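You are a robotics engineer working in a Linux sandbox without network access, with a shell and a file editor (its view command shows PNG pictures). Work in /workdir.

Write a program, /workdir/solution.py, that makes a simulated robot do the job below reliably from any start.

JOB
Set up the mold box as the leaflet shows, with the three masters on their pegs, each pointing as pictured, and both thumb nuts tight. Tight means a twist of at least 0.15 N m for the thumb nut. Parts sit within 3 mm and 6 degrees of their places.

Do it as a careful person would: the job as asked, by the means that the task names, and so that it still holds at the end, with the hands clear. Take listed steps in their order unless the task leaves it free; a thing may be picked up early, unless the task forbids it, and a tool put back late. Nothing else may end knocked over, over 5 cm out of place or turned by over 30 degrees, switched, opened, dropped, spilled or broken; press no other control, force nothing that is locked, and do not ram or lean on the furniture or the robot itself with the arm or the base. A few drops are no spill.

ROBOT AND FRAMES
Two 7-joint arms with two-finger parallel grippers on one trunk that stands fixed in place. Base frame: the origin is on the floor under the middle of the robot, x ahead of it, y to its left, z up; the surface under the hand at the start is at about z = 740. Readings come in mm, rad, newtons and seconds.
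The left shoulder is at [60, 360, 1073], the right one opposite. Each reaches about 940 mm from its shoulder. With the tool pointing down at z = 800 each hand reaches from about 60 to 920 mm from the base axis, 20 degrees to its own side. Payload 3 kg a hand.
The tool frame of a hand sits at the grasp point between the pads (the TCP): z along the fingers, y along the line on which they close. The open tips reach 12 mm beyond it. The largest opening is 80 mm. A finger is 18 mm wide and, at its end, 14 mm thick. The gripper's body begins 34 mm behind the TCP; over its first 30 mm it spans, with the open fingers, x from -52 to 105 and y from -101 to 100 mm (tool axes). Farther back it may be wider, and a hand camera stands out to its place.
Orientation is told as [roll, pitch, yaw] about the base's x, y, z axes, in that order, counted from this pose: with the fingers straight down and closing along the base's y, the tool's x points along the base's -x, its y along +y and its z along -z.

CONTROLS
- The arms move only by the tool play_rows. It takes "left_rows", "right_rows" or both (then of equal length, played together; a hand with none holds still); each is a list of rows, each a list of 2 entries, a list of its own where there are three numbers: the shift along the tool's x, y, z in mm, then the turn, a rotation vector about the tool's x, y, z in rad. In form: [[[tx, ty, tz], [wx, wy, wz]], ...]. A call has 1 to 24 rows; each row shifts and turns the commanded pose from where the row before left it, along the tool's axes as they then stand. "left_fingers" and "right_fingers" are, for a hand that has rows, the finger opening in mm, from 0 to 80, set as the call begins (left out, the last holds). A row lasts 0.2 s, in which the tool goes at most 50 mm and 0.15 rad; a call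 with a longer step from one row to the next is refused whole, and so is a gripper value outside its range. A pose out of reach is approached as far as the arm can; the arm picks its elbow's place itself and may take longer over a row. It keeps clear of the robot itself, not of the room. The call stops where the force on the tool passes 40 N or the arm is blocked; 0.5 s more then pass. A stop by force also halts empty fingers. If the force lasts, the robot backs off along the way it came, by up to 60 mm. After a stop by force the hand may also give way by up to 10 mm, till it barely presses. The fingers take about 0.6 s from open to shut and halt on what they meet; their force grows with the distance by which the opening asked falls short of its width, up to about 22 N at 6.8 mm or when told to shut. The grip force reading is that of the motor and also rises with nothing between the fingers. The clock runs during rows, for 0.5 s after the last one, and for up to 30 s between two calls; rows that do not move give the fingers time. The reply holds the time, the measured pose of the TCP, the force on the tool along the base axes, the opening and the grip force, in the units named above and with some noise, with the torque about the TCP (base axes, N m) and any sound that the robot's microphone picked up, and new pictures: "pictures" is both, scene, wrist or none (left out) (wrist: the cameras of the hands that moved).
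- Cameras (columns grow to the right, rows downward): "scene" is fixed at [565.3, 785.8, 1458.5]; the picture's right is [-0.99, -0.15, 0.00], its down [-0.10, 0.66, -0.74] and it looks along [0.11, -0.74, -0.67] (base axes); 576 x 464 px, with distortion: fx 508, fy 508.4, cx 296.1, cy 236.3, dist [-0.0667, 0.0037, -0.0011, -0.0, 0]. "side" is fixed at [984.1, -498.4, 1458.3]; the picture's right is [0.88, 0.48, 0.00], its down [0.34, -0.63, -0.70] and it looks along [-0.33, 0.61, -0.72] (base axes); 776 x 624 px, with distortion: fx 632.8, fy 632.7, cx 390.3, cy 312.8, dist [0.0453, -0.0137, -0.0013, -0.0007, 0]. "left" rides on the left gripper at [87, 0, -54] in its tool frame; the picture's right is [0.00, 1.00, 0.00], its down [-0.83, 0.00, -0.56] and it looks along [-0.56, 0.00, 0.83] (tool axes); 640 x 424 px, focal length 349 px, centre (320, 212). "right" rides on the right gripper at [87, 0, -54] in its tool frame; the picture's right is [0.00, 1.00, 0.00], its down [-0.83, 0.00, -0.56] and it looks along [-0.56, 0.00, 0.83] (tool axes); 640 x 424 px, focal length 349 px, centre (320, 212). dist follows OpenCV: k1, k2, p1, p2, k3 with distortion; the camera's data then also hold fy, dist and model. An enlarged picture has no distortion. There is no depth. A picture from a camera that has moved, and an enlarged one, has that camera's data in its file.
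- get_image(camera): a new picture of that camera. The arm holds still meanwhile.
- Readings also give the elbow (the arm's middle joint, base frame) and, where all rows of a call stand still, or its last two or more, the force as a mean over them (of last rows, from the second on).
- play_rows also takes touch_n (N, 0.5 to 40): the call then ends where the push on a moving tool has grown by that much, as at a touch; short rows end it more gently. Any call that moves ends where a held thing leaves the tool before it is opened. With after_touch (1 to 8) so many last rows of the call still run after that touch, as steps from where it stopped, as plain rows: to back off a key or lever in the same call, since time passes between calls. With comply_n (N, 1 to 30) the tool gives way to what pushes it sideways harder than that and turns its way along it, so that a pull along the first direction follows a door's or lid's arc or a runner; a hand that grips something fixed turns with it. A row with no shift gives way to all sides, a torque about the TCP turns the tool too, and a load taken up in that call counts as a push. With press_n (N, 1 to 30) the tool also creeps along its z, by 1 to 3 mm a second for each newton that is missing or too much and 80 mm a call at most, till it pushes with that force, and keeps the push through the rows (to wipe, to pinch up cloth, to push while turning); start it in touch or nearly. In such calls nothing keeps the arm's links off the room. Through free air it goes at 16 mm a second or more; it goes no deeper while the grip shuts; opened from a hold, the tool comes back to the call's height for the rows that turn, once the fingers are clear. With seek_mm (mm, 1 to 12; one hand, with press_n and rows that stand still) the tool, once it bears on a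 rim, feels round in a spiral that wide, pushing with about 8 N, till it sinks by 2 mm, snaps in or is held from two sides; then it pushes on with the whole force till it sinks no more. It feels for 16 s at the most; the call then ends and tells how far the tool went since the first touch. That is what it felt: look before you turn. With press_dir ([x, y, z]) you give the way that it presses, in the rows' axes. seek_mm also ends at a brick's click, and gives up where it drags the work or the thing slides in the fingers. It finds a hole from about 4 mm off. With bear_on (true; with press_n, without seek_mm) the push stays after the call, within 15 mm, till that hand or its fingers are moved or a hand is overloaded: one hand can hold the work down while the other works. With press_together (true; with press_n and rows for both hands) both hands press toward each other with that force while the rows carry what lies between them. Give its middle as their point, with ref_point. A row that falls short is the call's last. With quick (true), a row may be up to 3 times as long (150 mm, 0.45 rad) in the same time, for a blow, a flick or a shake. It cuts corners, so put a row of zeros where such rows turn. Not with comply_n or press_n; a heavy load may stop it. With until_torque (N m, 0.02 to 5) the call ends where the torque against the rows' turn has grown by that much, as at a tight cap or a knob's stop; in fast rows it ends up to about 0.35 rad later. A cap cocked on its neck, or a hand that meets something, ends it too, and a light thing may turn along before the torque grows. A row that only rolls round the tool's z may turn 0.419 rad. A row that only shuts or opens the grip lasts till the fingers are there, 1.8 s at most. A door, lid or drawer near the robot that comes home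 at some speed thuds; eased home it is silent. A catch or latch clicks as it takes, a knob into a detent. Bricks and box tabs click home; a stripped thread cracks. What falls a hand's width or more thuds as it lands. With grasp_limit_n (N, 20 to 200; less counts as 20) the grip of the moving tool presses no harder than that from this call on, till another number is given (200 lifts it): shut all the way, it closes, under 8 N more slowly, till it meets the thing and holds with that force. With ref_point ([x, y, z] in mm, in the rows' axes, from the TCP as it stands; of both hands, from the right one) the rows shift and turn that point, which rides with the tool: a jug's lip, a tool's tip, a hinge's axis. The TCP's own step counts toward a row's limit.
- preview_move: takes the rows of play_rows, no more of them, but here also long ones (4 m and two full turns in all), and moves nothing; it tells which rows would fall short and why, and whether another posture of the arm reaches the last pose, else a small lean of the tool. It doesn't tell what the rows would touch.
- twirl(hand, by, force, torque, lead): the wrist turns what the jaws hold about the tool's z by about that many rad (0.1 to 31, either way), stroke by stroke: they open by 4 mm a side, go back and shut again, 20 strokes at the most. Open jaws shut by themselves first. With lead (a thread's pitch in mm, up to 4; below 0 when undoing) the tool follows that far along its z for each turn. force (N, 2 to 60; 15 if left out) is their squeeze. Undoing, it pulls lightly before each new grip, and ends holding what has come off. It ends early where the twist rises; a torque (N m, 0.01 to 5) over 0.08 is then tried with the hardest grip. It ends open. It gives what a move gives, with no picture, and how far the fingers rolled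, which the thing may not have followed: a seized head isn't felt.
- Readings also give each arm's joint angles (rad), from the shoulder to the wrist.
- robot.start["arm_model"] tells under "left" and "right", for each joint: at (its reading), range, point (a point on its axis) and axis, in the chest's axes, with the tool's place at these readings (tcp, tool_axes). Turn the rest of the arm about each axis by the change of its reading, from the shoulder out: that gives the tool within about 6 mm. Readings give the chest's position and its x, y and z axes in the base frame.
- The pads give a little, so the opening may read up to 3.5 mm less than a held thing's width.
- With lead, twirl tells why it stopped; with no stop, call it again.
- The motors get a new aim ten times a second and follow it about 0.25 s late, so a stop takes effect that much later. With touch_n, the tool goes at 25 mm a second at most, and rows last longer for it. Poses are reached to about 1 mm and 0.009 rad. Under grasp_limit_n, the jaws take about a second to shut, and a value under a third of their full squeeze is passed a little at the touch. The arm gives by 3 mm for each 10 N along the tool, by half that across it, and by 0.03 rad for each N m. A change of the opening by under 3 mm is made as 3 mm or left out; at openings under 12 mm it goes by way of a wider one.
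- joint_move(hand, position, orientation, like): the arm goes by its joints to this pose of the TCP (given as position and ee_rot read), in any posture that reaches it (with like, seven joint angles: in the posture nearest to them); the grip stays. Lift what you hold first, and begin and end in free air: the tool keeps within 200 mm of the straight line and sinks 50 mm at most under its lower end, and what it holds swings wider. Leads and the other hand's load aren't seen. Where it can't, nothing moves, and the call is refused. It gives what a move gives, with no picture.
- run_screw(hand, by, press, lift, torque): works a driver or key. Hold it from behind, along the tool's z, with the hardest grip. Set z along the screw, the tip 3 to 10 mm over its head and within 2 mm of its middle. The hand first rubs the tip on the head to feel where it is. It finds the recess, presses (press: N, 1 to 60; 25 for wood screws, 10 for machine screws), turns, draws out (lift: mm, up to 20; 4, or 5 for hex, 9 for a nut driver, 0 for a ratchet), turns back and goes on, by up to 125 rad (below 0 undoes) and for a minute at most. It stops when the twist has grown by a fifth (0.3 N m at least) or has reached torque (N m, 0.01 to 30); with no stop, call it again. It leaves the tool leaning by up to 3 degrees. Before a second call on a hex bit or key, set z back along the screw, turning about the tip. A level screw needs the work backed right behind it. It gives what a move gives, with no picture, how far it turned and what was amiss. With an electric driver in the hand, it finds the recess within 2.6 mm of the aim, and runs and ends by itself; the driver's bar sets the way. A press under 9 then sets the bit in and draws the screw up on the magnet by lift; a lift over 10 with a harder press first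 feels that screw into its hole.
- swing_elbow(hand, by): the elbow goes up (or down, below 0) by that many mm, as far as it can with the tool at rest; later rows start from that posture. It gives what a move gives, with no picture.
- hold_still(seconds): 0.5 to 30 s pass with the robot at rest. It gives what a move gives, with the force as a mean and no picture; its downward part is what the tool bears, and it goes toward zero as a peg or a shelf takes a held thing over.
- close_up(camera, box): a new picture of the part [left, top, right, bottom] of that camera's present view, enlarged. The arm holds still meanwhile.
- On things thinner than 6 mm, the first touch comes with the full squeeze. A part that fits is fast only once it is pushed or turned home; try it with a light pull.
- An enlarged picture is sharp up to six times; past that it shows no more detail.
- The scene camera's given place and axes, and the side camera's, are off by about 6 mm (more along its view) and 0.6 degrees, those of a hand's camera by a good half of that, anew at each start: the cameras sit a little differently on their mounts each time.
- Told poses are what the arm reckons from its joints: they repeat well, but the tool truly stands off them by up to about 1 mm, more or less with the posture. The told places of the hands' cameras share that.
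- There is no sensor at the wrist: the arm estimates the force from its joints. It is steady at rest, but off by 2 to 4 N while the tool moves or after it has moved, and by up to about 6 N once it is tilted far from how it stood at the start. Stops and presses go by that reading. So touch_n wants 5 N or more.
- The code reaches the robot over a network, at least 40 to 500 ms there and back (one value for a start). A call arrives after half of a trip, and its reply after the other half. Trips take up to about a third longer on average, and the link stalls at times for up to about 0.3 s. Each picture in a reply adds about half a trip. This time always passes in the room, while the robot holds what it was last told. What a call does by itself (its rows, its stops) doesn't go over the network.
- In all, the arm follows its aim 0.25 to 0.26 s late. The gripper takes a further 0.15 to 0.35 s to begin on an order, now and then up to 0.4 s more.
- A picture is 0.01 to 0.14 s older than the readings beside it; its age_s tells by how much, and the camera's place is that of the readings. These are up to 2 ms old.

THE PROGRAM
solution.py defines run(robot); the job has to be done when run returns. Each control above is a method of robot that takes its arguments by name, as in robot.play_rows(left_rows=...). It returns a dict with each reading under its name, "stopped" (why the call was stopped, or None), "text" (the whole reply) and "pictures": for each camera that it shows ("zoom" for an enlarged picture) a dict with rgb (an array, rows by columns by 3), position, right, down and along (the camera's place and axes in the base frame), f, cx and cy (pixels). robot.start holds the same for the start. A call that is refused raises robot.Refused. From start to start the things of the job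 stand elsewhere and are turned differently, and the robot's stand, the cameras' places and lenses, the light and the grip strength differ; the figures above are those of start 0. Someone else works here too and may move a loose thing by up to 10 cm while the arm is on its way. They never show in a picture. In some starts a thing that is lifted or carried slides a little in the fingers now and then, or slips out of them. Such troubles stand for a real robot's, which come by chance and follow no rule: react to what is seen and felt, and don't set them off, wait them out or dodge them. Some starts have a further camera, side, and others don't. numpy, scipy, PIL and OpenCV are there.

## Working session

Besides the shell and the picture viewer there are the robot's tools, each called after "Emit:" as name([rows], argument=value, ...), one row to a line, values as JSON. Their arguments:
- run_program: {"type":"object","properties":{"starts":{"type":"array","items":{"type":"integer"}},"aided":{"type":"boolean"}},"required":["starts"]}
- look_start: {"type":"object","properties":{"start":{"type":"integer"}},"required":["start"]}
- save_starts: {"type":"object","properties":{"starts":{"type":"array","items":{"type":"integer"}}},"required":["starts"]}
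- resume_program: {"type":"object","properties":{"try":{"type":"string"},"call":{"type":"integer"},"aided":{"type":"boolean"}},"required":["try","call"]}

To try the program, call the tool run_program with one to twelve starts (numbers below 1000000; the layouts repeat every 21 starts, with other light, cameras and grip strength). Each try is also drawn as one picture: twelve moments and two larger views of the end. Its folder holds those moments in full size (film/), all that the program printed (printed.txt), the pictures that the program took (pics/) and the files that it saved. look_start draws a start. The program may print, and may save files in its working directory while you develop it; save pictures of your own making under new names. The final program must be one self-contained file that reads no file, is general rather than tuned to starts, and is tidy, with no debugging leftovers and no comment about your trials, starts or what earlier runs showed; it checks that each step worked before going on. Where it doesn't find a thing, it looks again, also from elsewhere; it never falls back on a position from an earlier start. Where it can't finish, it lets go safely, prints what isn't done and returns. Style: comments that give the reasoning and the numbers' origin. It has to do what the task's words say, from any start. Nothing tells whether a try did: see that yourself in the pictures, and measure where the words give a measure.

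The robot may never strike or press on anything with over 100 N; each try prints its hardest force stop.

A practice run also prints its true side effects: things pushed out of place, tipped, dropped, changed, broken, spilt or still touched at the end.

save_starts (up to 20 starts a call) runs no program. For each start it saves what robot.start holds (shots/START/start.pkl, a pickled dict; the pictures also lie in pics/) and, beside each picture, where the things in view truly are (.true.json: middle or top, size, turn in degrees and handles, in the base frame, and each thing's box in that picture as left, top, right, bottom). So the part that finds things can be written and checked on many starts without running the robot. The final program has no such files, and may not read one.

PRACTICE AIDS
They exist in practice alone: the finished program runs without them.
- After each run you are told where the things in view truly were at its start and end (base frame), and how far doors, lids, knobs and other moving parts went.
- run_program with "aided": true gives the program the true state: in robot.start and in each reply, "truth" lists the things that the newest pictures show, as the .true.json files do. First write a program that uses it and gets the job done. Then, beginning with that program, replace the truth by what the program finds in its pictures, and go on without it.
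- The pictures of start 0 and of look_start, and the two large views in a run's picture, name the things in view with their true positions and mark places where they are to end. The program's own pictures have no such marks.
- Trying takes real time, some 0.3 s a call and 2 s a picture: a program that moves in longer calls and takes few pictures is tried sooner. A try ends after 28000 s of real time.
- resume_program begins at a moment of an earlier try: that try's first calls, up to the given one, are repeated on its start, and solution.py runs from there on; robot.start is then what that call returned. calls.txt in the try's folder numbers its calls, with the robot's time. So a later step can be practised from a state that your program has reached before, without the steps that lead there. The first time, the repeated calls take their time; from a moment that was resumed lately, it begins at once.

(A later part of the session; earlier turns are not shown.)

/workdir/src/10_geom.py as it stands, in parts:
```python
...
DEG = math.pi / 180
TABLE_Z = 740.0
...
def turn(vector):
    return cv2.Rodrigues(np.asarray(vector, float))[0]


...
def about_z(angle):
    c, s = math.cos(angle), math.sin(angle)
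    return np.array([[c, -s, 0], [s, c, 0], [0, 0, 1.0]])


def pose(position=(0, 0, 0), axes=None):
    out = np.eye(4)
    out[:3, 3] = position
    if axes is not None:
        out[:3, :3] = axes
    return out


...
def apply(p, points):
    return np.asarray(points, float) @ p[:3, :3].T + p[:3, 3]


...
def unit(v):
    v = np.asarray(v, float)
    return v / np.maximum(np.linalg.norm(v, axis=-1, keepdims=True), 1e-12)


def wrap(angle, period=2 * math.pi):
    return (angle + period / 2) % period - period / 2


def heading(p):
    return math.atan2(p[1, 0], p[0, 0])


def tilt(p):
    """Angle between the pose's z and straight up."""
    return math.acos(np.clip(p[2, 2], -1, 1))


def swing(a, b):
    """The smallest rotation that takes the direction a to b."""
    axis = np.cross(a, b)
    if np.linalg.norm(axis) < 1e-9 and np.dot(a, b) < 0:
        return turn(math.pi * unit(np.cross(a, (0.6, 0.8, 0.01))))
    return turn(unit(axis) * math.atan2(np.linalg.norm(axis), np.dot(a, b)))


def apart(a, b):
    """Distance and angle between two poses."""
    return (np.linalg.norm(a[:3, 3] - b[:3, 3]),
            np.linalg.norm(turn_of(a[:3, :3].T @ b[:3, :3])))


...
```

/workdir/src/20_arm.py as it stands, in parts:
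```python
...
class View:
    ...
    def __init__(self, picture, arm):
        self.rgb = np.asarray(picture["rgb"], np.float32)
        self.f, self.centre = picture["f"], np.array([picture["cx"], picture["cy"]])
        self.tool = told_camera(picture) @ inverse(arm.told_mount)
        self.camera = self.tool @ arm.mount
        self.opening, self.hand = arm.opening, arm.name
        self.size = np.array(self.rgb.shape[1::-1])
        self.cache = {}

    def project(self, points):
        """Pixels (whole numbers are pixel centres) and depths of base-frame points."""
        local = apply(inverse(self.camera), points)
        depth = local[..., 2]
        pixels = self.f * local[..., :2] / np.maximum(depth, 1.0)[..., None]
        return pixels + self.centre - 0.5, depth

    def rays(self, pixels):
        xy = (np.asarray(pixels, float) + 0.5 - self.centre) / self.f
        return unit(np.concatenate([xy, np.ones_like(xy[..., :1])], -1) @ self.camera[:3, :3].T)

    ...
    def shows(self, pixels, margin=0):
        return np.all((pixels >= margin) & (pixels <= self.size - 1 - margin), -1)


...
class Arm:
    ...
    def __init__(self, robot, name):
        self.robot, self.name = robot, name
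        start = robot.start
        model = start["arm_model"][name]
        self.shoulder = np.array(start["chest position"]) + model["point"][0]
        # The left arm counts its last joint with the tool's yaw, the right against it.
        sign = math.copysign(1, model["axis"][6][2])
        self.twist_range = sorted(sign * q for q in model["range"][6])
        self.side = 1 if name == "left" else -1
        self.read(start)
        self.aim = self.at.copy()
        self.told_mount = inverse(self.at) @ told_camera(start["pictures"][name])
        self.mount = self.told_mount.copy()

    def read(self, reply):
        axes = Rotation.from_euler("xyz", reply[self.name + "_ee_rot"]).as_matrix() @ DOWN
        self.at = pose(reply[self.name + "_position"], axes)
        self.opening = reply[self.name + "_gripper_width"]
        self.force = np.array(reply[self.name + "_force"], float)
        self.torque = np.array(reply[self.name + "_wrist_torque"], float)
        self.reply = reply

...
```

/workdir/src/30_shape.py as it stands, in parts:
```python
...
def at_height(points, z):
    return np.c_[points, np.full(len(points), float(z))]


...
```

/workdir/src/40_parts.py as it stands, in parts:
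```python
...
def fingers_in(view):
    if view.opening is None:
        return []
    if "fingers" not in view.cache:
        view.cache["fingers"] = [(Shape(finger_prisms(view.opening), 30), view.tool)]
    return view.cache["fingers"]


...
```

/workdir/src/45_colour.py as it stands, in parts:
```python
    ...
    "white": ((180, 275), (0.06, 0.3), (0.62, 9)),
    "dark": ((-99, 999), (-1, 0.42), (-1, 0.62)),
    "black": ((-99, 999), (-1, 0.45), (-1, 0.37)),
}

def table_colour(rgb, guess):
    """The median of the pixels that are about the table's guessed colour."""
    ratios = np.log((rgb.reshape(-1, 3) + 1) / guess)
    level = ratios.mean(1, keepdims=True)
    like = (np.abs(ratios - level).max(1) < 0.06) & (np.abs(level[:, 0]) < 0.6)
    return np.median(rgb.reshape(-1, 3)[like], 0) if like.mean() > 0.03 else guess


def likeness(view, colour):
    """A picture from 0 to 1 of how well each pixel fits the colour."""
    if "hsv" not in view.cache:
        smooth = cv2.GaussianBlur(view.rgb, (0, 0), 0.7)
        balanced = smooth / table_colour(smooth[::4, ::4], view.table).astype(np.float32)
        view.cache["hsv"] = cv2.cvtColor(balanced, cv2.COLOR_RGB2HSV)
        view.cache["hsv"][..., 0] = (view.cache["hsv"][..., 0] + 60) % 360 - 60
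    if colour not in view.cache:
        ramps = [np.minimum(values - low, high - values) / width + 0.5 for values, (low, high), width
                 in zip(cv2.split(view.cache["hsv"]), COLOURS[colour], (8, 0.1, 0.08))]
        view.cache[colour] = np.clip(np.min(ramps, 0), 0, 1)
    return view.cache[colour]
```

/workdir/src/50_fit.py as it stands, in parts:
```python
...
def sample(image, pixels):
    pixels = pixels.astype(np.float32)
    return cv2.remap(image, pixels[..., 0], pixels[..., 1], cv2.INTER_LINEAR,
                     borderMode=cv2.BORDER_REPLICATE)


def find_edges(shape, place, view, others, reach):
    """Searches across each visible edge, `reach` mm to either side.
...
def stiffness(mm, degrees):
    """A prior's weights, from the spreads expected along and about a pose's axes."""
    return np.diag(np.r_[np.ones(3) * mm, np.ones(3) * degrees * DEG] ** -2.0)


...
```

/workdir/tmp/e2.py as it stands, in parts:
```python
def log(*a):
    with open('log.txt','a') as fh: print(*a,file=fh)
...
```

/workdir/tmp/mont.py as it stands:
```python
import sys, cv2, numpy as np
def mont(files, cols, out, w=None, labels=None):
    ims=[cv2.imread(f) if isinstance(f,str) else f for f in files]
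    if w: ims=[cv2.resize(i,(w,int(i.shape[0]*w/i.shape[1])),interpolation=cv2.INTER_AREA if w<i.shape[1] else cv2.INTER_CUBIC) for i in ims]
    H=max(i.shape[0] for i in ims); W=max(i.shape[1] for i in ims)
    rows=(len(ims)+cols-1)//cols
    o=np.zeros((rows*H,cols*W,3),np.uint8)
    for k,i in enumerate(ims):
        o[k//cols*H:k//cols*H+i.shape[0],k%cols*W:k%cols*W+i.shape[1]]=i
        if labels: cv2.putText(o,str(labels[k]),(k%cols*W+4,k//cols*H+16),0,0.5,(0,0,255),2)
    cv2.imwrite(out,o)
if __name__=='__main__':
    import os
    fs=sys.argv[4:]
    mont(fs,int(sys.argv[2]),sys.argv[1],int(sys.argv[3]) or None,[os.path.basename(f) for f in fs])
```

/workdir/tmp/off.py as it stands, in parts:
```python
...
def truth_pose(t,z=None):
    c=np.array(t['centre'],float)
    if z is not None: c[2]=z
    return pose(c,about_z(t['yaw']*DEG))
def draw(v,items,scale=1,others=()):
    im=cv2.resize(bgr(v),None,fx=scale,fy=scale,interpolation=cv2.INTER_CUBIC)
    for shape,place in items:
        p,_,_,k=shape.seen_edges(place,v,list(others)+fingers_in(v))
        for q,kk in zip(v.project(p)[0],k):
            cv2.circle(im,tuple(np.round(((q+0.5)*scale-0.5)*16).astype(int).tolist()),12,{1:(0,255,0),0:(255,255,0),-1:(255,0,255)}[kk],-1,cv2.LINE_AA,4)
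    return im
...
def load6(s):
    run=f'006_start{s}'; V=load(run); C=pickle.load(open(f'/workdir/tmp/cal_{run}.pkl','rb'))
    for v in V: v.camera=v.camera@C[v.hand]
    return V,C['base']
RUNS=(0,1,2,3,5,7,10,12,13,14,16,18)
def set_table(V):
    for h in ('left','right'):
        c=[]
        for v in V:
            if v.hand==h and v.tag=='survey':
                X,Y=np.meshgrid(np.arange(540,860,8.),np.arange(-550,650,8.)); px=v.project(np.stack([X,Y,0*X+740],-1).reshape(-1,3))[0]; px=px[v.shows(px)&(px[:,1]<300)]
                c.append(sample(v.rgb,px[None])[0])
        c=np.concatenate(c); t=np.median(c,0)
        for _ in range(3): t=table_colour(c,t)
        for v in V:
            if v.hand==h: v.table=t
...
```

View /workdir/tmp/m1.png

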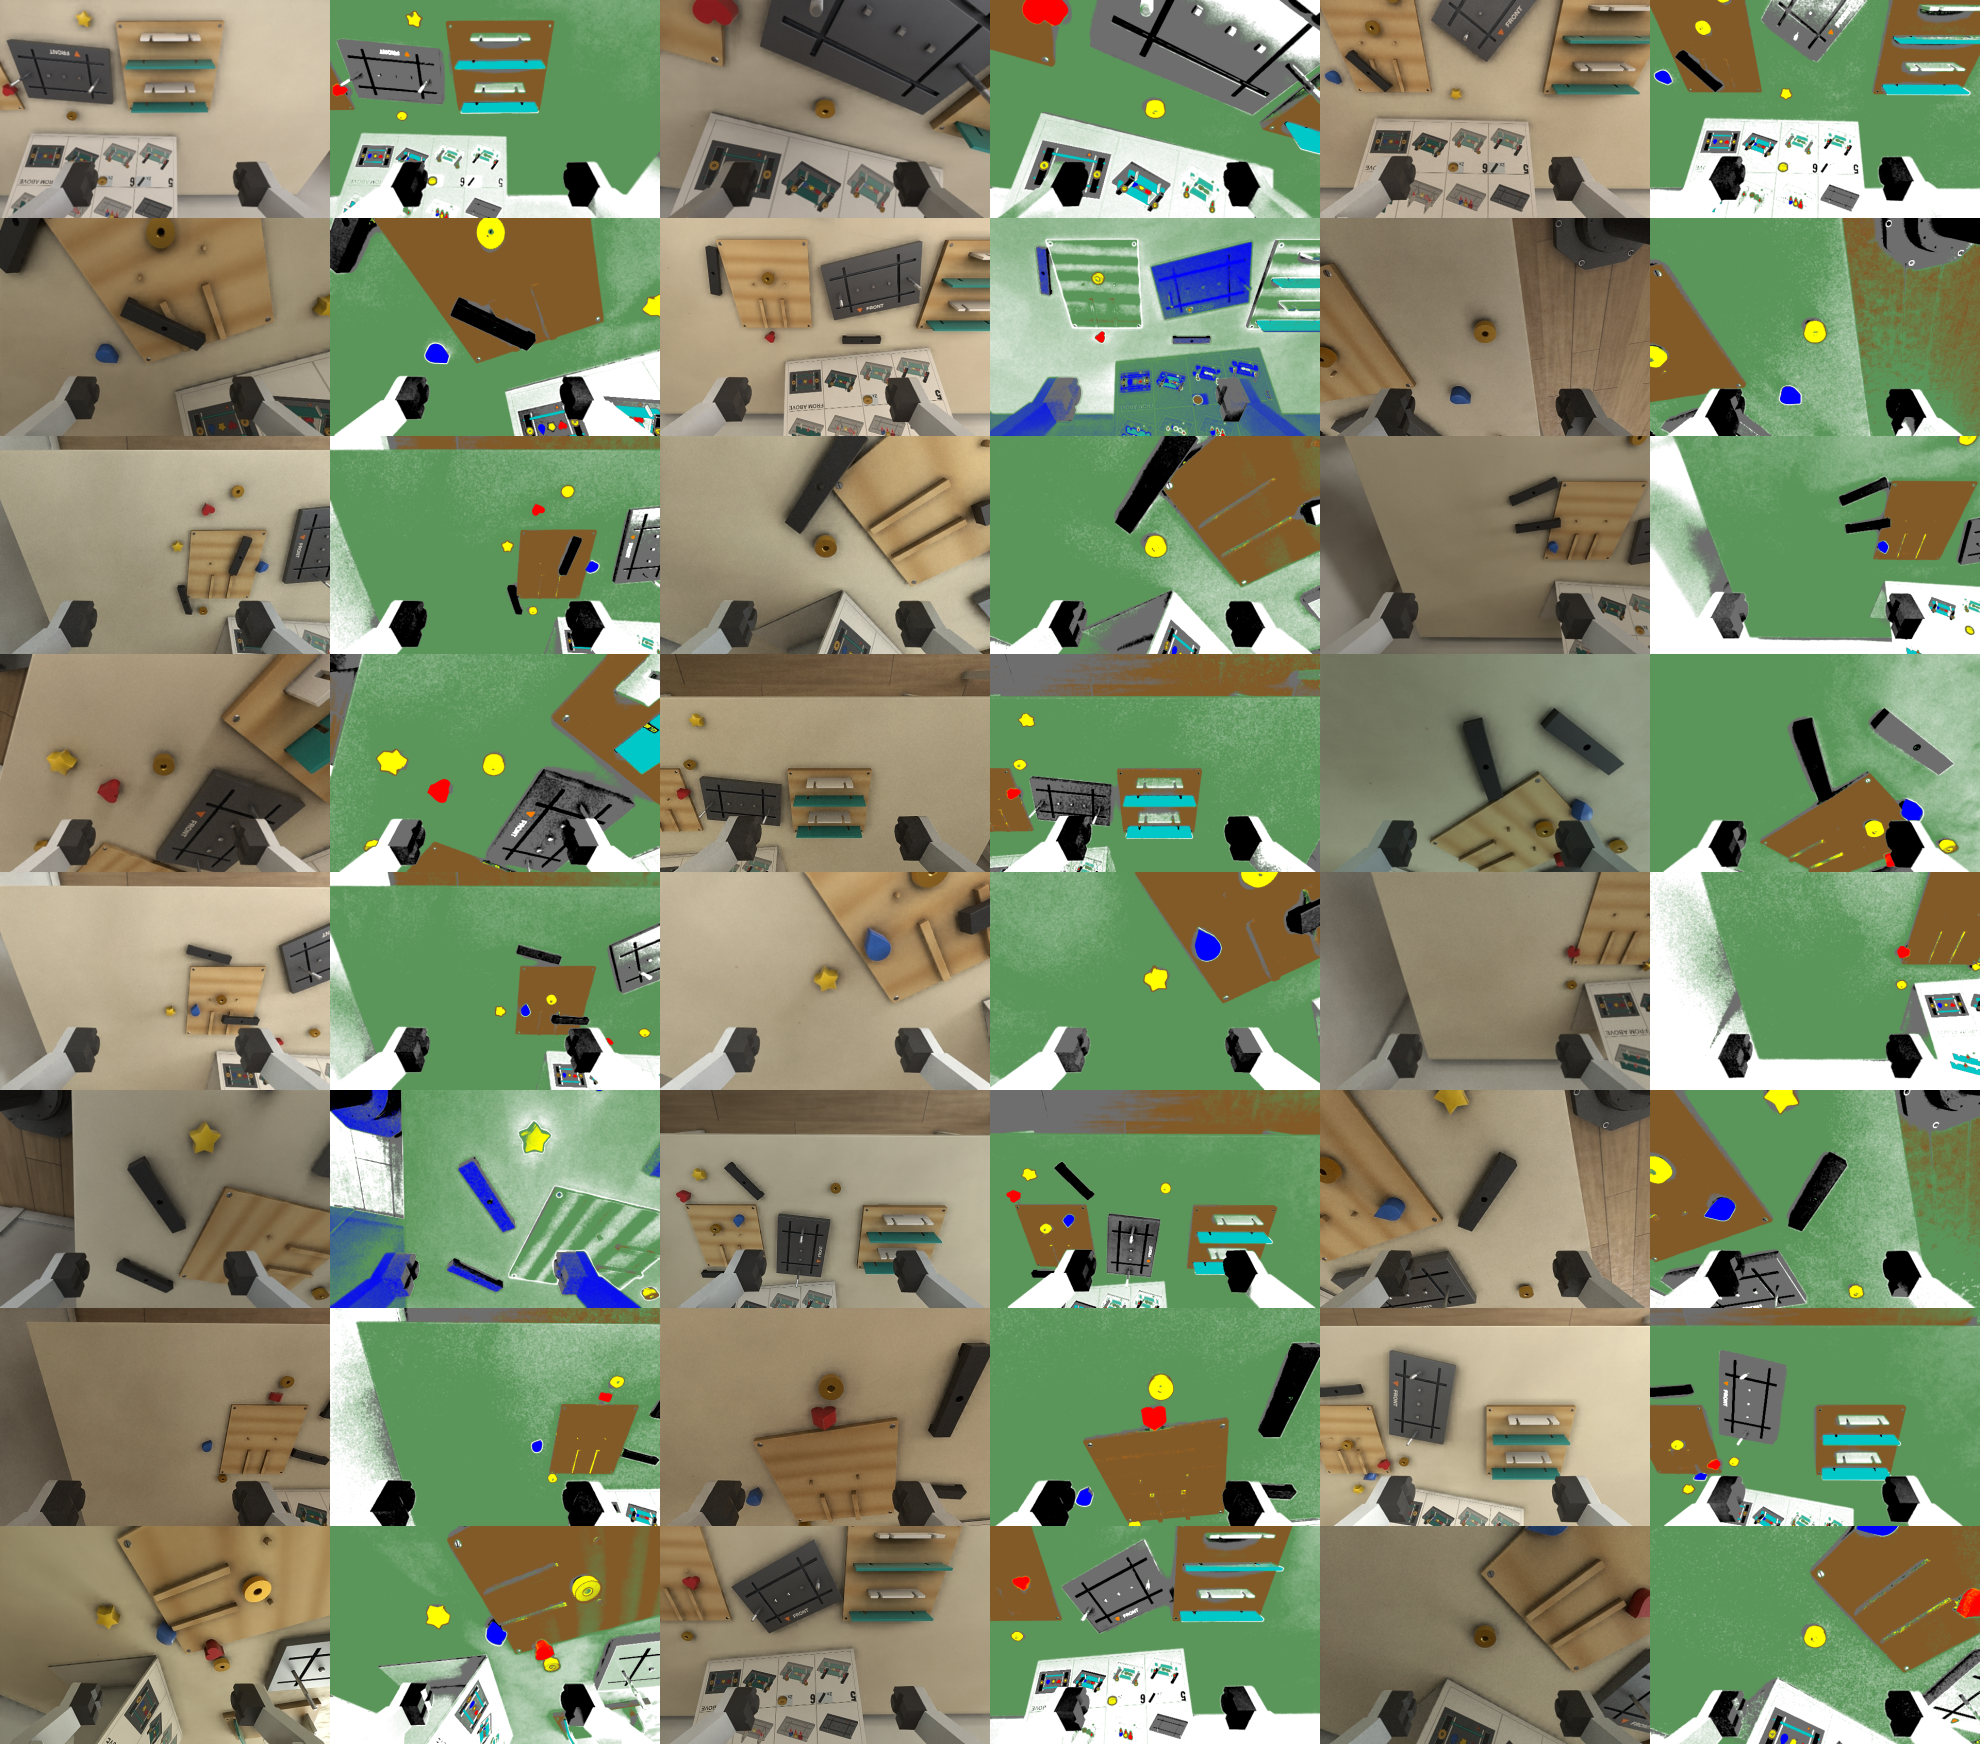

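```bash
cd /workdir; cat > tmp/t4.py <<'E'
exec(open('/workdir/tmp/off.py').read())
for s in (2,13,5):
    V,B=load6(s); set_table(V)
    for h in ('left','right'):
        print(s,h,[v.table for v in V if v.hand==h][0])
        for v in V:
            if v.hand==h and v.tag=='survey':
                X,Y=np.meshgrid(np.arange(540,860,8.),np.arange(-550,650,8.)); px=v.project(np.stack([X,Y,0*X+740],-1).reshape(-1,3))[0]; px=px[v.shows(px)&(px[:,1]<300)]
                c=sample(v.rgb,px[None])[0]; l=np.log(c+1); ch=np.c_[l[:,0]-l[:,1],l[:,2]-l[:,1]]
                print('   ',len(c),np.median(c,0),np.percentile(ch[:,0],[10,30,50,70,90]).round(2),np.percentile(ch[:,1],[10,30,50,70,90]).round(2),np.percentile(c[:,1],[10,30,50,70,90]).round())
E
python3 tmp/t4.py
```

```text
2 left [169.764 136.268  89.701]
    3280 [190.643 170.972 139.736] [0.07 0.09 0.09 0.1  0.22] [-0.41 -0.2  -0.18 -0.18 -0.08] [ 72. 141. 171. 184. 197.]
    2804 [177.    145.397 101.544] [0.04 0.09 0.1  0.19 0.24] [-0.43 -0.37 -0.2  -0.18 -0.04] [ 73. 118. 145. 165. 183.]
    2581 [154.752 125.531  87.875] [0.04 0.09 0.1  0.19 0.24] [-0.43 -0.37 -0.19 -0.17 -0.04] [ 61.  99. 126. 151. 179.]
    2864 [177.907 157.304 130.018] [0.06 0.09 0.09 0.1  0.23] [-0.43 -0.2  -0.18 -0.17 -0.08] [ 63. 125. 157. 171. 190.]
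2 right [136.781 124.156 101.844]
    3118 [129.699 116.562  94.969] [0.07 0.09 0.1  0.1  0.2 ] [-0.39 -0.21 -0.19 -0.18 -0.08] [ 53. 112. 117. 122. 132.]
    2852 [140.888 125.304 100.964] [0.06 0.09 0.1  0.11 0.22] [-0.41 -0.21 -0.2  -0.18 -0.05] [ 63. 117. 125. 131. 144.]
    2286 [135.883 120.173  97.228] [0.08 0.09 0.1  0.11 0.23] [-0.42 -0.22 -0.2  -0.19 -0.17] [100. 116. 120. 125. 133.]
    2398 [135.941 120.803  98.686] [0.08 0.09 0.1  0.1  0.21] [-0.4  -0.21 -0.19 -0.18 -0.17] [102. 117. 121. 128. 137.]
13 left [179.032 171.441 147.564]
    3297 [154.875 146.641 124.375] [0.02 0.04 0.04 0.05 0.17] [-0.39 -0.17 -0.15 -0.15 -0.1 ] [ 66. 124. 147. 155. 178.]
    2930 [159.043 138.051 100.647] [-0.01  0.04  0.05  0.14  0.19] [-0.41 -0.35 -0.17 -0.15 -0.03] [ 64. 117. 138. 158. 178.]
    2705 [176.949 167.594 143.312] [-0.03  0.03  0.04  0.05  0.16] [-0.37 -0.16 -0.15 -0.14 -0.01] [ 68. 126. 168. 189. 199.]
    2847 [180.369 172.734 148.781] [-0.    0.04  0.04  0.04  0.14] [-0.34 -0.15 -0.15 -0.14 -0.09] [ 83. 151. 173. 187. 196.]
13 right [165.434 152.857 124.83 ]
    3247 [164.125 150.865 122.5  ] [0.06 0.07 0.08 0.09 0.21] [-0.42 -0.21 -0.2  -0.19 -0.15] [ 72. 131. 151. 158. 168.]
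    2783 [166.141 145.375 111.119] [0.04 0.07 0.08 0.11 0.23] [-0.44 -0.24 -0.21 -0.19 -0.06] [ 68. 123. 145. 158. 168.]
    2222 [157.902 142.129 113.649] [0.05 0.07 0.08 0.1  0.22] [-0.43 -0.23 -0.21 -0.19 -0.07] [ 66. 127. 142. 147. 155.]
    2484 [159.57  145.594 118.545] [0.06 0.07 0.08 0.09 0.2 ] [-0.4  -0.21 -0.2  -0.19 -0.13] [ 65. 138. 146. 151. 159.]
5 left [144.856 128.911 103.66 ]
    3265 [133.285 118.091  94.094] [0.1  0.11 0.12 0.13 0.23] [-0.44 -0.24 -0.22 -0.21 -0.2 ] [ 86. 109. 118. 125. 134.]
    2786 [136.613 112.092  77.946] [0.09 0.11 0.12 0.17 0.26] [-0.47 -0.28 -0.23 -0.21 -0.13] [ 48.  93. 112. 129. 142.]
    2581 [146.656 126.301  99.973] [0.08 0.11 0.12 0.13 0.24] [-0.45 -0.24 -0.22 -0.2  -0.12] [ 54.  97. 126. 143. 153.]
    2864 [143.404 127.502 102.241] [0.1  0.11 0.12 0.12 0.23] [-0.44 -0.23 -0.22 -0.21 -0.19] [ 91. 119. 128. 137. 144.]
5 right [147.    134.    108.314]
    3258 [143.656 130.539 105.154] [0.09 0.09 0.09 0.1  0.2 ] [-0.36 -0.22 -0.21 -0.21 -0.19] [100. 125. 131. 134. 142.]
    2799 [155.875 139.241 110.927] [0.07 0.09 0.09 0.1  0.22] [-0.43 -0.23 -0.22 -0.2  -0.1 ] [ 60. 120. 139. 147. 156.]
    2213 [133.062 118.219  93.625] [0.09 0.09 0.1  0.1  0.22] [-0.44 -0.23 -0.22 -0.21 -0.2 ] [ 85. 114. 118. 123. 132.]
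    2489 [150.229 136.176 110.432] [0.08 0.09 0.09 0.1  0.15] [-0.28 -0.22 -0.21 -0.2  -0.19] [117. 131. 136. 142. 147.]
```

```bash
cd /workdir; python3 - <<'E'
s=open('src/20_arm.py').read()
s=s.replace("        self.opening, self.hand = arm.opening, arm.name\n","        self.opening, self.hand, self.table = arm.opening, arm.name, arm.table\n")
s=s.replace("        self.mount = self.told_mount.copy()\n","        self.mount = self.told_mount.copy()\n        self.table = None  # the table's colour as this hand's camera has it\n")
open('src/20_arm.py','w').write(s)
s=open('src/45_colour.py').read()
s=s.replace('''    "dark": ((-99, 999), (-1, 0.42), (-1, 0.62)),
    "black": ((-99, 999), (-1, 0.45), (-1, 0.37)),
''','''    "dark": ((-99, 999), (-1, 0.42), (-1, 0.62)),
    "black": ((-99, 999), (-1, 0.45), (-1, 0.52)),
''')
s=s.replace('''def likeness(''','''def commonest_colour(views):
    """Most of the work area is bare table, so the median of its colour ratios is the table's."""
    spots = at_height(np.mgrid[540:860:8, -550:650:8].reshape(2, -1).T, TABLE_Z)
    colours = []
    for view in views:
        pixels = view.project(spots)[0]
        colours.append(sample(view.rgb, pixels[view.shows(pixels)][None])[0] + 1)
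    colours = np.concatenate(colours)
    ratios = np.median(colours / colours[:, 1:2], 0)
    return table_colour(colours, ratios * np.percentile(colours[:, 1], 60))


def likeness(''')
open('src/45_colour.py','w').write(s)
s=open('tmp/off.py').read()
i=s.index('def set_table'); j=s.index('PAL=')
s=s[:i]+'''def set_table(V):
    for h in ('left','right'):
        t=commonest_colour([v for v in V if v.hand==h and v.tag=='survey'])
        for v in V:
            if v.hand==h: v.table=t
'''+s[j:]
open('tmp/off.py','w').write(s)
E
cat > src/55_find.py <<'E'
# ---------------------------------------------------------------------------
# Finding things without knowing where they are
# ---------------------------------------------------------------------------

# The work area as a grid seen from above: rows run along x, columns along y.
AREA_LOW, AREA_HIGH, CELL = np.array([380.0, -640.0]), np.array([1120.0, 720.0]), 2.0
GRID = np.stack(np.meshgrid(*[np.arange(a, b, CELL) for a, b in zip(AREA_LOW, AREA_HIGH)],
                            indexing="ij"), -1)


def fill(image, pixels, value):
    hull = cv2.convexHull(np.round(np.clip(pixels, -2e4, 2e4) * 16).astype(np.int32))
    cv2.fillConvexPoly(image, hull, value, cv2.LINE_8, 4)


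def covered(view, things, margin=2):
    """The pixels that the fingers and these (shape, pose) pairs take up."""
    mask = np.zeros(view.rgb.shape[:2], np.uint8)
    for shape, place in list(things) + fingers_in(view):
        for prism in shape.prisms:
            pixels, depth = view.project(apply(place, prism.corners))
            if np.any(depth > 1):
                fill(mask, pixels, 1)
    return cv2.dilate(mask, np.ones((2 * margin + 1,) * 2, np.uint8)) > 0


def from_above(views, colours, z, skip=()):
    """Per colour, its mean likeness over the views at each cell, at that height."""
    points = np.dstack([GRID, np.full(GRID.shape[:2], z)])
    sums, count = np.zeros((len(colours),) + GRID.shape[:2], np.float32), 0
    for view in views:
        pixels, depth = view.project(points)
        seen = view.shows(pixels) & (depth > 20)
        seen &= sample(covered(view, skip).astype(np.float32), pixels) < 0.5
        count = count + seen
        for total, colour in zip(sums, colours):
            total += seen * sample(likeness(view, colour), pixels)
    return sums / np.maximum(count, 1).astype(np.float32)


def best_patches(chart, inside, around, yaws, count=1):
    """Poses (on the table) at which the outline `inside` has most of the chart and the
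    rest of the outline `around` least. The best comes first; they lie well apart."""
    chart = cv2.resize(chart, None, fx=0.5, fy=0.5, interpolation=cv2.INTER_AREA)
    half = int(np.linalg.norm(around, axis=1).max() / (2 * CELL)) + 1
    scores = []
    for yaw in yaws:
        stencil = np.zeros((2 * half + 1,) * 2, np.float32)
        for outline, value in ((around, -1), (inside, 1)):
            fill(stencil, (outline @ about_z(yaw)[:2, :2].T)[:, ::-1] / (2 * CELL) + half, value)
        stencil /= np.where(stencil > 0, np.sum(stencil > 0), np.sum(stencil < 0))
        scores.append(cv2.filter2D(chart, -1, stencil, borderType=cv2.BORDER_CONSTANT))
    scores, places = np.array(scores), []
    for _ in range(count):
        k, i, j = np.unravel_index(np.argmax(scores), scores.shape)
        places.append(pose((*(GRID[2 * i, 2 * j] + CELL / 2), TABLE_Z), about_z(yaws[k])))
        scores[:, max(i - half // 2, 0):i + half // 2, max(j - half // 2, 0):j + half // 2] = -1
    return places


def outline_planes(view, colour, near, radius, skip):
    """Planes through the camera that touch the patch of this colour about `near`.

    Rows are a normal (outward) and its distance from the origin. Where the
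    patch meets something that may hide the rest of it, it gives none.
    """
    hidden = covered(view, skip)
    hidden[:2], hidden[-2:], hidden[:, :2], hidden[:, -2:] = True, True, True, True
    centre, depth = view.project(near)
    span = radius * view.f / max(depth, 1)
    rows, columns = np.ogrid[:hidden.shape[0], :hidden.shape[1]]
    away = np.hypot(columns - centre[0], rows - centre[1]) / span
    mask = ((likeness(view, colour) > 0.5) & ~hidden & (away < 1.8)).astype(np.uint8)
    # Opening takes away threads of shadow, about 2 mm wide, that join it to other patches.
    size = max(2, round(2 * view.f / max(depth, 100)))
    labels = cv2.connectedComponents(cv2.morphologyEx(mask, cv2.MORPH_OPEN, np.ones((size, size))))[1]
    votes = np.bincount(labels.ravel(), np.exp(-2 * away ** 2).ravel())
    if len(votes) < 2 or depth < 20:
        return np.zeros((0, 4))
    patch = cv2.dilate((labels == 1 + np.argmax(votes[1:])).astype(np.uint8), np.ones((3, 3))) & mask
    pixels = np.argwhere(patch)[:, ::-1]
    doubtful = cv2.dilate((hidden | (away >= 1.8)).astype(np.uint8), np.ones((5, 5)))
    planes = []
    for way in arc(1, count=24):
        touch = pixels[np.argmax(pixels @ way)]
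        if not doubtful[touch[1], touch[0]]:
            line = touch + 0.5 * way + np.outer((1, -1), (-way[1], way[0]))
            normal = unit(np.cross(*view.rays(line)))
            planes.append(np.r_[normal, normal @ view.camera[:3, 3]])
    return np.reshape(planes, (-1, 4))


def all_attitudes():
    """Rotations about 18 degrees apart: 125 ways up, spread as on a sunflower, by 20 turns."""
    k = np.arange(124)
    up, around = 1 - k / 61.5, k * 2.39996
    ups = np.c_[np.sqrt(1 - up ** 2) * np.cos(around), np.sqrt(1 - up ** 2) * np.sin(around), up]
    return np.array([swing((0, 0, 1), u) @ about_z(a) for u in ups for a in np.arange(20) * 18 * DEG])


ATTITUDES = all_attitudes()


def poses_within(kind, planes, count=5):
    """The poses, unlike each other, in which the part best touches all the planes."""
    normals, distances = planes[:, :3], planes[:, 3]
    corners = (kind.corners - kind.middle).astype(np.float32)
    turned = (normals @ ATTITUDES).astype(np.float32)
    gaps = distances - (turned @ corners.T).max(2)
    shifts = gaps @ np.linalg.pinv(normals).T
    misfit = np.abs(gaps - shifts @ normals.T).mean(1)
    # Parts mostly lie the right way up, so those attitudes are always tried.
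    tried = np.r_[np.argsort(misfit)[:40], np.argsort(misfit[:20])[:6]]
    results = []
    for axes, shift in zip(ATTITUDES[tried], shifts[tried]):
        for width in (8, 4, 2, 2, 1, 1, 1):
            levers = corners[np.argmax(normals @ axes @ corners.T, 1)] @ axes.T
            miss = distances - np.sum(normals * (levers + shift), 1)
            slopes = np.c_[normals, np.cross(levers, normals)]
            weighted = slopes.T / (1 + (miss / width) ** 2)
            change = np.linalg.solve(weighted @ slopes + np.diag([.01] * 3 + [10] * 3), weighted @ miss)
            axes, shift = turn(change[3:]) @ axes, shift + change[:3]
        place = pose(shift - axes @ kind.middle, axes)
        sunk = max(0, TABLE_Z - 2 - apply(place, kind.corners)[:, 2].min())
        results.append((np.minimum(np.abs(miss), 3).mean() + 0.2 * sunk, place))
    places = []
    for _, place in sorted(results, key=lambda result: result[0]):
        if len(places) < count and all(unlike(kind, place, other) > 3 for other in places):
            places.append(place)
    return places


def unlike(kind, a, b):
    """How far the part's corners at one pose are from its corners at the other, at the most."""
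    gaps = apply(a, kind.corners)[:, None] - apply(b, kind.corners)
    return np.linalg.norm(gaps, axis=2).min(1).max()


def marking_strength(kind, place, views, others=()):
    """How clearly the socket's or the hole's rim shows, or None where it faces away."""
    scores = []
    for view in views:
        found = find_edges(kind, place, view, list(others) + fingers_in(view), 1.0)
        if found is not None and np.sum(found[2] < 0) > 12:
            offsets, strength, grain = (x[found[2] < 0] for x in found[3:])
            spread = 0.25 + 0.5 * grain[:, None]
            scores.append(np.max(strength * np.exp(-0.5 * (offsets / spread) ** 2), 1).mean())
    return max(scores, default=None)


def right_way_round(kind, place, views, others=()):
    """Of the poses that differ only in the socket, the one that the pictures bear out.

    A socket that shows nowhere is on the side that faces away, or else down."""
    def score(p):
        strength = marking_strength(kind, p, views, others) if kind in MASTERS else None
        return (0.3 if strength is None else strength) + 0.02 * p[2, 2]
    if kind not in MASTERS + (NUT,):
        return place
    return max((place @ t for t in kind.looks), key=score)


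def identify(kinds, near, views, others):
    """Which of these kinds (of one colour) lies about `near`, and its fitted pose."""
    colour, radius = kinds[0].colour, kinds[0].radius
    skip = [(shape, place) for shape, place in others
            if shape is LEAFLET or shape.colour == colour or (shape is BASE and kinds[0] is BAR)]
    planes = [outline_planes(view, colour, near, radius, skip) for view in views]
    if sum(len(p) >= 8 for p in planes) < 2:
        return kinds[0], Fit(None)
    results = []
    for kind in kinds:
        for place in poses_within(kind, np.concatenate(planes)):
            result = fit(kind, place, views, stiffness(3, 8), (2.5, 1.2, 0.8), others)
            results.append((result.support + 0.03 * abs(result.place[2, 2]), kind, result))
    _, kind, result = max(results, key=lambda entry: entry[0])
    result.place = right_way_round(kind, result.place, views, others)
    return kind, result


E
cat > tmp/t5.py <<'E'
exec(open('/workdir/tmp/off.py').read())
import time
KN={'heart master':[HEART],'star master':[STAR,NUT],'thumb nut':[STAR,NUT],'drop master':[DROP],'clamp bar':[BAR]}
ims=[];lab=[]
for s in ([int(a) for a in sys.argv[1:]] or RUNS):
    V,B=load6(s); set_table(V); C=[v for v in V if v.tag=='close']
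    lt=[t for v in V for t in (getattr(v,'all',None) or []) if t['name']=='leaflet'][0]
    others=[(BASE,B),(LEAFLET,truth_pose(lt,740)@pose((0,-96,0)))]
    for a,b in zip(C[::2],C[1::2]):
        t=a.truth; t0=time.time()
        k,f=identify(KN[t['name']],np.array(t['centre'])+(3,-3,0),[a,b],others)
        if f.place is None: print(s,t['name'],'NONE'); continue
        c=apply(f.place,k.middle); d=c-t['centre']
        yaw=heading(f.place)/DEG+(180 if k is HEART else 0); dy=wrap(yaw-t['yaw'],{STAR:72,BAR:180,NUT:1e-3}.get(k,360))
        bad=k.name not in t['name'] or f.support<.75 or np.abs(d).max()>2.5 or abs(tilt(f.place)/DEG-t['tilt'])>4 or abs(dy)>4
        if bad or t['tilt']>20:
            print(s,t['name'],k.name,f'sup {f.support:.2f} n {f.count}',d.round(1),f'yaw {dy:.1f} tilt {tilt(f.place)/DEG:.1f}/{t["tilt"]} {time.time()-t0:.1f}s','BAD' if bad else '')
            for v in (a,b):
                p=v.project(c)[0].astype(int); r=int(k.radius*v.f/v.project(c)[1]*1.3); im=draw(v,[(k,f.place)],4); im=cv2.copyMakeBorder(im,800,800,800,800,0)
                ims.append(cv2.resize(im[800+4*(p[1]-r):800+4*(p[1]+r),800+4*(p[0]-r):800+4*(p[0]+r)],(190,190),interpolation=cv2.INTER_AREA)); lab.append(f'{s} {k.name[:5]}')
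mont(ims,10,'tmp/m1.png',labels=lab)
E
time python3 tmp/t5.py
```

```text
0 thumb nut thumb nut sup 0.80 n 122 [ 1.5 -1.6  2.2] yaw -0.0 tilt 39.1/0 0.4s BAD
0 clamp bar clamp bar sup 0.70 n 279 [ 0.8 -1.3  0.6] yaw 0.2 tilt 18.3/18 0.2s BAD
0 clamp bar clamp bar sup 0.38 n 279 [ -4.2 -17.5  30.5] yaw 5.4 tilt 18.6/5 0.2s BAD
0 thumb nut thumb nut sup 0.66 n 140 [-1.1  0.   3.8] yaw -0.0 tilt 21.7/0 0.3s BAD
1 thumb nut thumb nut sup 0.80 n 122 [ 1.8 -1.6  1.1] yaw 0.0 tilt 36.3/0 0.3s BAD
1 thumb nut thumb nut sup 0.79 n 122 [ 0.4 -1.2  2.5] yaw 0.0 tilt 37.8/0 0.4s BAD
2 thumb nut thumb nut sup 0.70 n 122 [ 1.3 -1.   1.1] yaw 0.0 tilt 37.2/0 0.3s BAD
3 clamp bar clamp bar sup 0.76 n 278 [-0.2  2.6  0.1] yaw 0.1 tilt 18.5/17 0.2s BAD
3 thumb nut thumb nut sup 0.67 n 122 [0.8 1.7 0.9] yaw -0.0 tilt 27.5/0 0.2s BAD
3 thumb nut thumb nut sup 0.71 n 122 [-0.1  1.8  1.6] yaw -0.0 tilt 39.4/0 0.3s BAD
3 drop master drop sup 0.91 n 156 [-0.8  2.3 -0.5] yaw 0.5 tilt 23.5/24 0.2s 
5 clamp bar clamp bar sup 0.51 n 282 [ 0.1 -3.1 -0.8] yaw 0.8 tilt 177.7/0 0.2s BAD
5 clamp bar clamp bar sup 0.52 n 280 [-1.9 -1.5 -0.7] yaw -0.6 tilt 4.4/5 0.2s BAD
5 drop master drop sup 0.89 n 156 [ 0.3 -2.5 -2.4] yaw -0.9 tilt 2.1/0 0.2s BAD
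5 thumb nut thumb nut sup 0.66 n 140 [-0.5 -1.9  2. ] yaw -0.0 tilt 51.7/0 0.3s BAD
5 star master star sup 0.90 n 172 [ 0.3 -1.7  0.4] yaw 0.5 tilt 4.9/0 0.3s BAD
5 thumb nut thumb nut sup 0.70 n 122 [ 0.4 -1.   2.4] yaw 0.0 tilt 38.5/0 0.3s BAD
7 thumb nut thumb nut sup 0.76 n 122 [-0.3 -1.4  3.8] yaw -0.0 tilt 42.7/0 0.3s BAD
7 drop master drop sup 0.99 n 134 [ 0.7 -0.7 -0. ] yaw 0.1 tilt 31.3/31 0.2s 
7 thumb nut thumb nut sup 0.73 n 122 [0.4 0.1 1.3] yaw -0.0 tilt 33.5/0 0.2s BAD
10 thumb nut thumb nut sup 0.74 n 122 [ 1.1 -0.7 -1.4] yaw 0.0 tilt 37.5/0 0.3s BAD
12 clamp bar clamp bar sup 0.62 n 279 [ 1.7 -3.5  1.2] yaw 0.6 tilt 168.7/0 0.2s BAD
12 heart master heart sup 0.62 n 187 [-0.8 -3.1 -0. ] yaw 0.3 tilt 27.6/28 0.2s BAD
12 thumb nut thumb nut sup 0.59 n 140 [-0.2 -2.6  1. ] yaw -0.0 tilt 18.6/0 0.3s BAD
12 thumb nut thumb nut sup 0.70 n 132 [ 3.2 -3.1 -4.7] yaw 0.0 tilt 61.9/51 0.2s BAD
13 star master star sup 0.79 n 190 [ 1.4 -2.7  1.1] yaw 0.4 tilt 4.4/0 0.2s BAD
13 clamp bar clamp bar sup 0.74 n 279 [-0.3 -2.   0.7] yaw -0.2 tilt 0.5/0 0.2s BAD
13 thumb nut thumb nut sup 0.72 n 122 [0.1 1.  3.6] yaw -0.0 tilt 38.7/0 0.2s BAD
14 drop master drop sup 0.71 n 156 [ 1.3 -3.7  7.6] yaw -0.9 tilt 7.2/0 0.2s BAD
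14 thumb nut thumb nut sup 0.59 n 140 [-0.6 -2.5  6.1] yaw -0.0 tilt 22.0/0 0.3s BAD
14 heart master heart sup 0.57 n 170 [ 2.5 -1.2  2.9] yaw 5.4 tilt 78.1/90 0.2s BAD
14 thumb nut thumb nut sup 0.58 n 140 [ 0.1 -2.7  6.3] yaw -0.0 tilt 23.1/0 0.2s BAD
14 clamp bar clamp bar sup 0.70 n 280 [-1.   0.1 -3. ] yaw 0.3 tilt 0.3/0 0.2s BAD
14 star master star sup 0.87 n 174 [-2.1  3.2 -2.4] yaw -0.3 tilt 0.8/0 0.3s BAD
16 star master star sup 0.92 n 179 [ 1.5 -3.2  0.2] yaw 0.2 tilt 0.7/0 0.2s BAD
16 thumb nut thumb nut sup 0.76 n 122 [ 2.  -0.1  0.6] yaw -0.0 tilt 20.4/0 0.2s BAD
16 drop master drop sup 0.85 n 154 [ 2.1 -1.3 -0.8] yaw -1.3 tilt 30.7/30 0.2s 
16 heart master heart sup 0.75 n 173 [ 0.1 -1.4  2.8] yaw 1.2 tilt 14.1/0 0.2s BAD
16 thumb nut thumb nut sup 0.69 n 122 [ 0.4 -2.1  5.4] yaw 0.0 tilt 39.9/0 0.3s BAD
18 thumb nut thumb nut sup 0.68 n 122 [ 1.9 -1.8  2.8] yaw 0.0 tilt 39.0/0 0.3s BAD
18 thumb nut thumb nut sup 0.59 n 122 [ 2.6 -0.1  2.9] yaw 0.0 tilt 26.1/0 0.2s BAD
18 star master star sup 0.79 n 170 [ 2.4 -3.7  1.4] yaw -0.1 tilt 3.2/0 0.3s BAD
real	0m23.368s
user	0m23.332s
sys	0m0.653s
```

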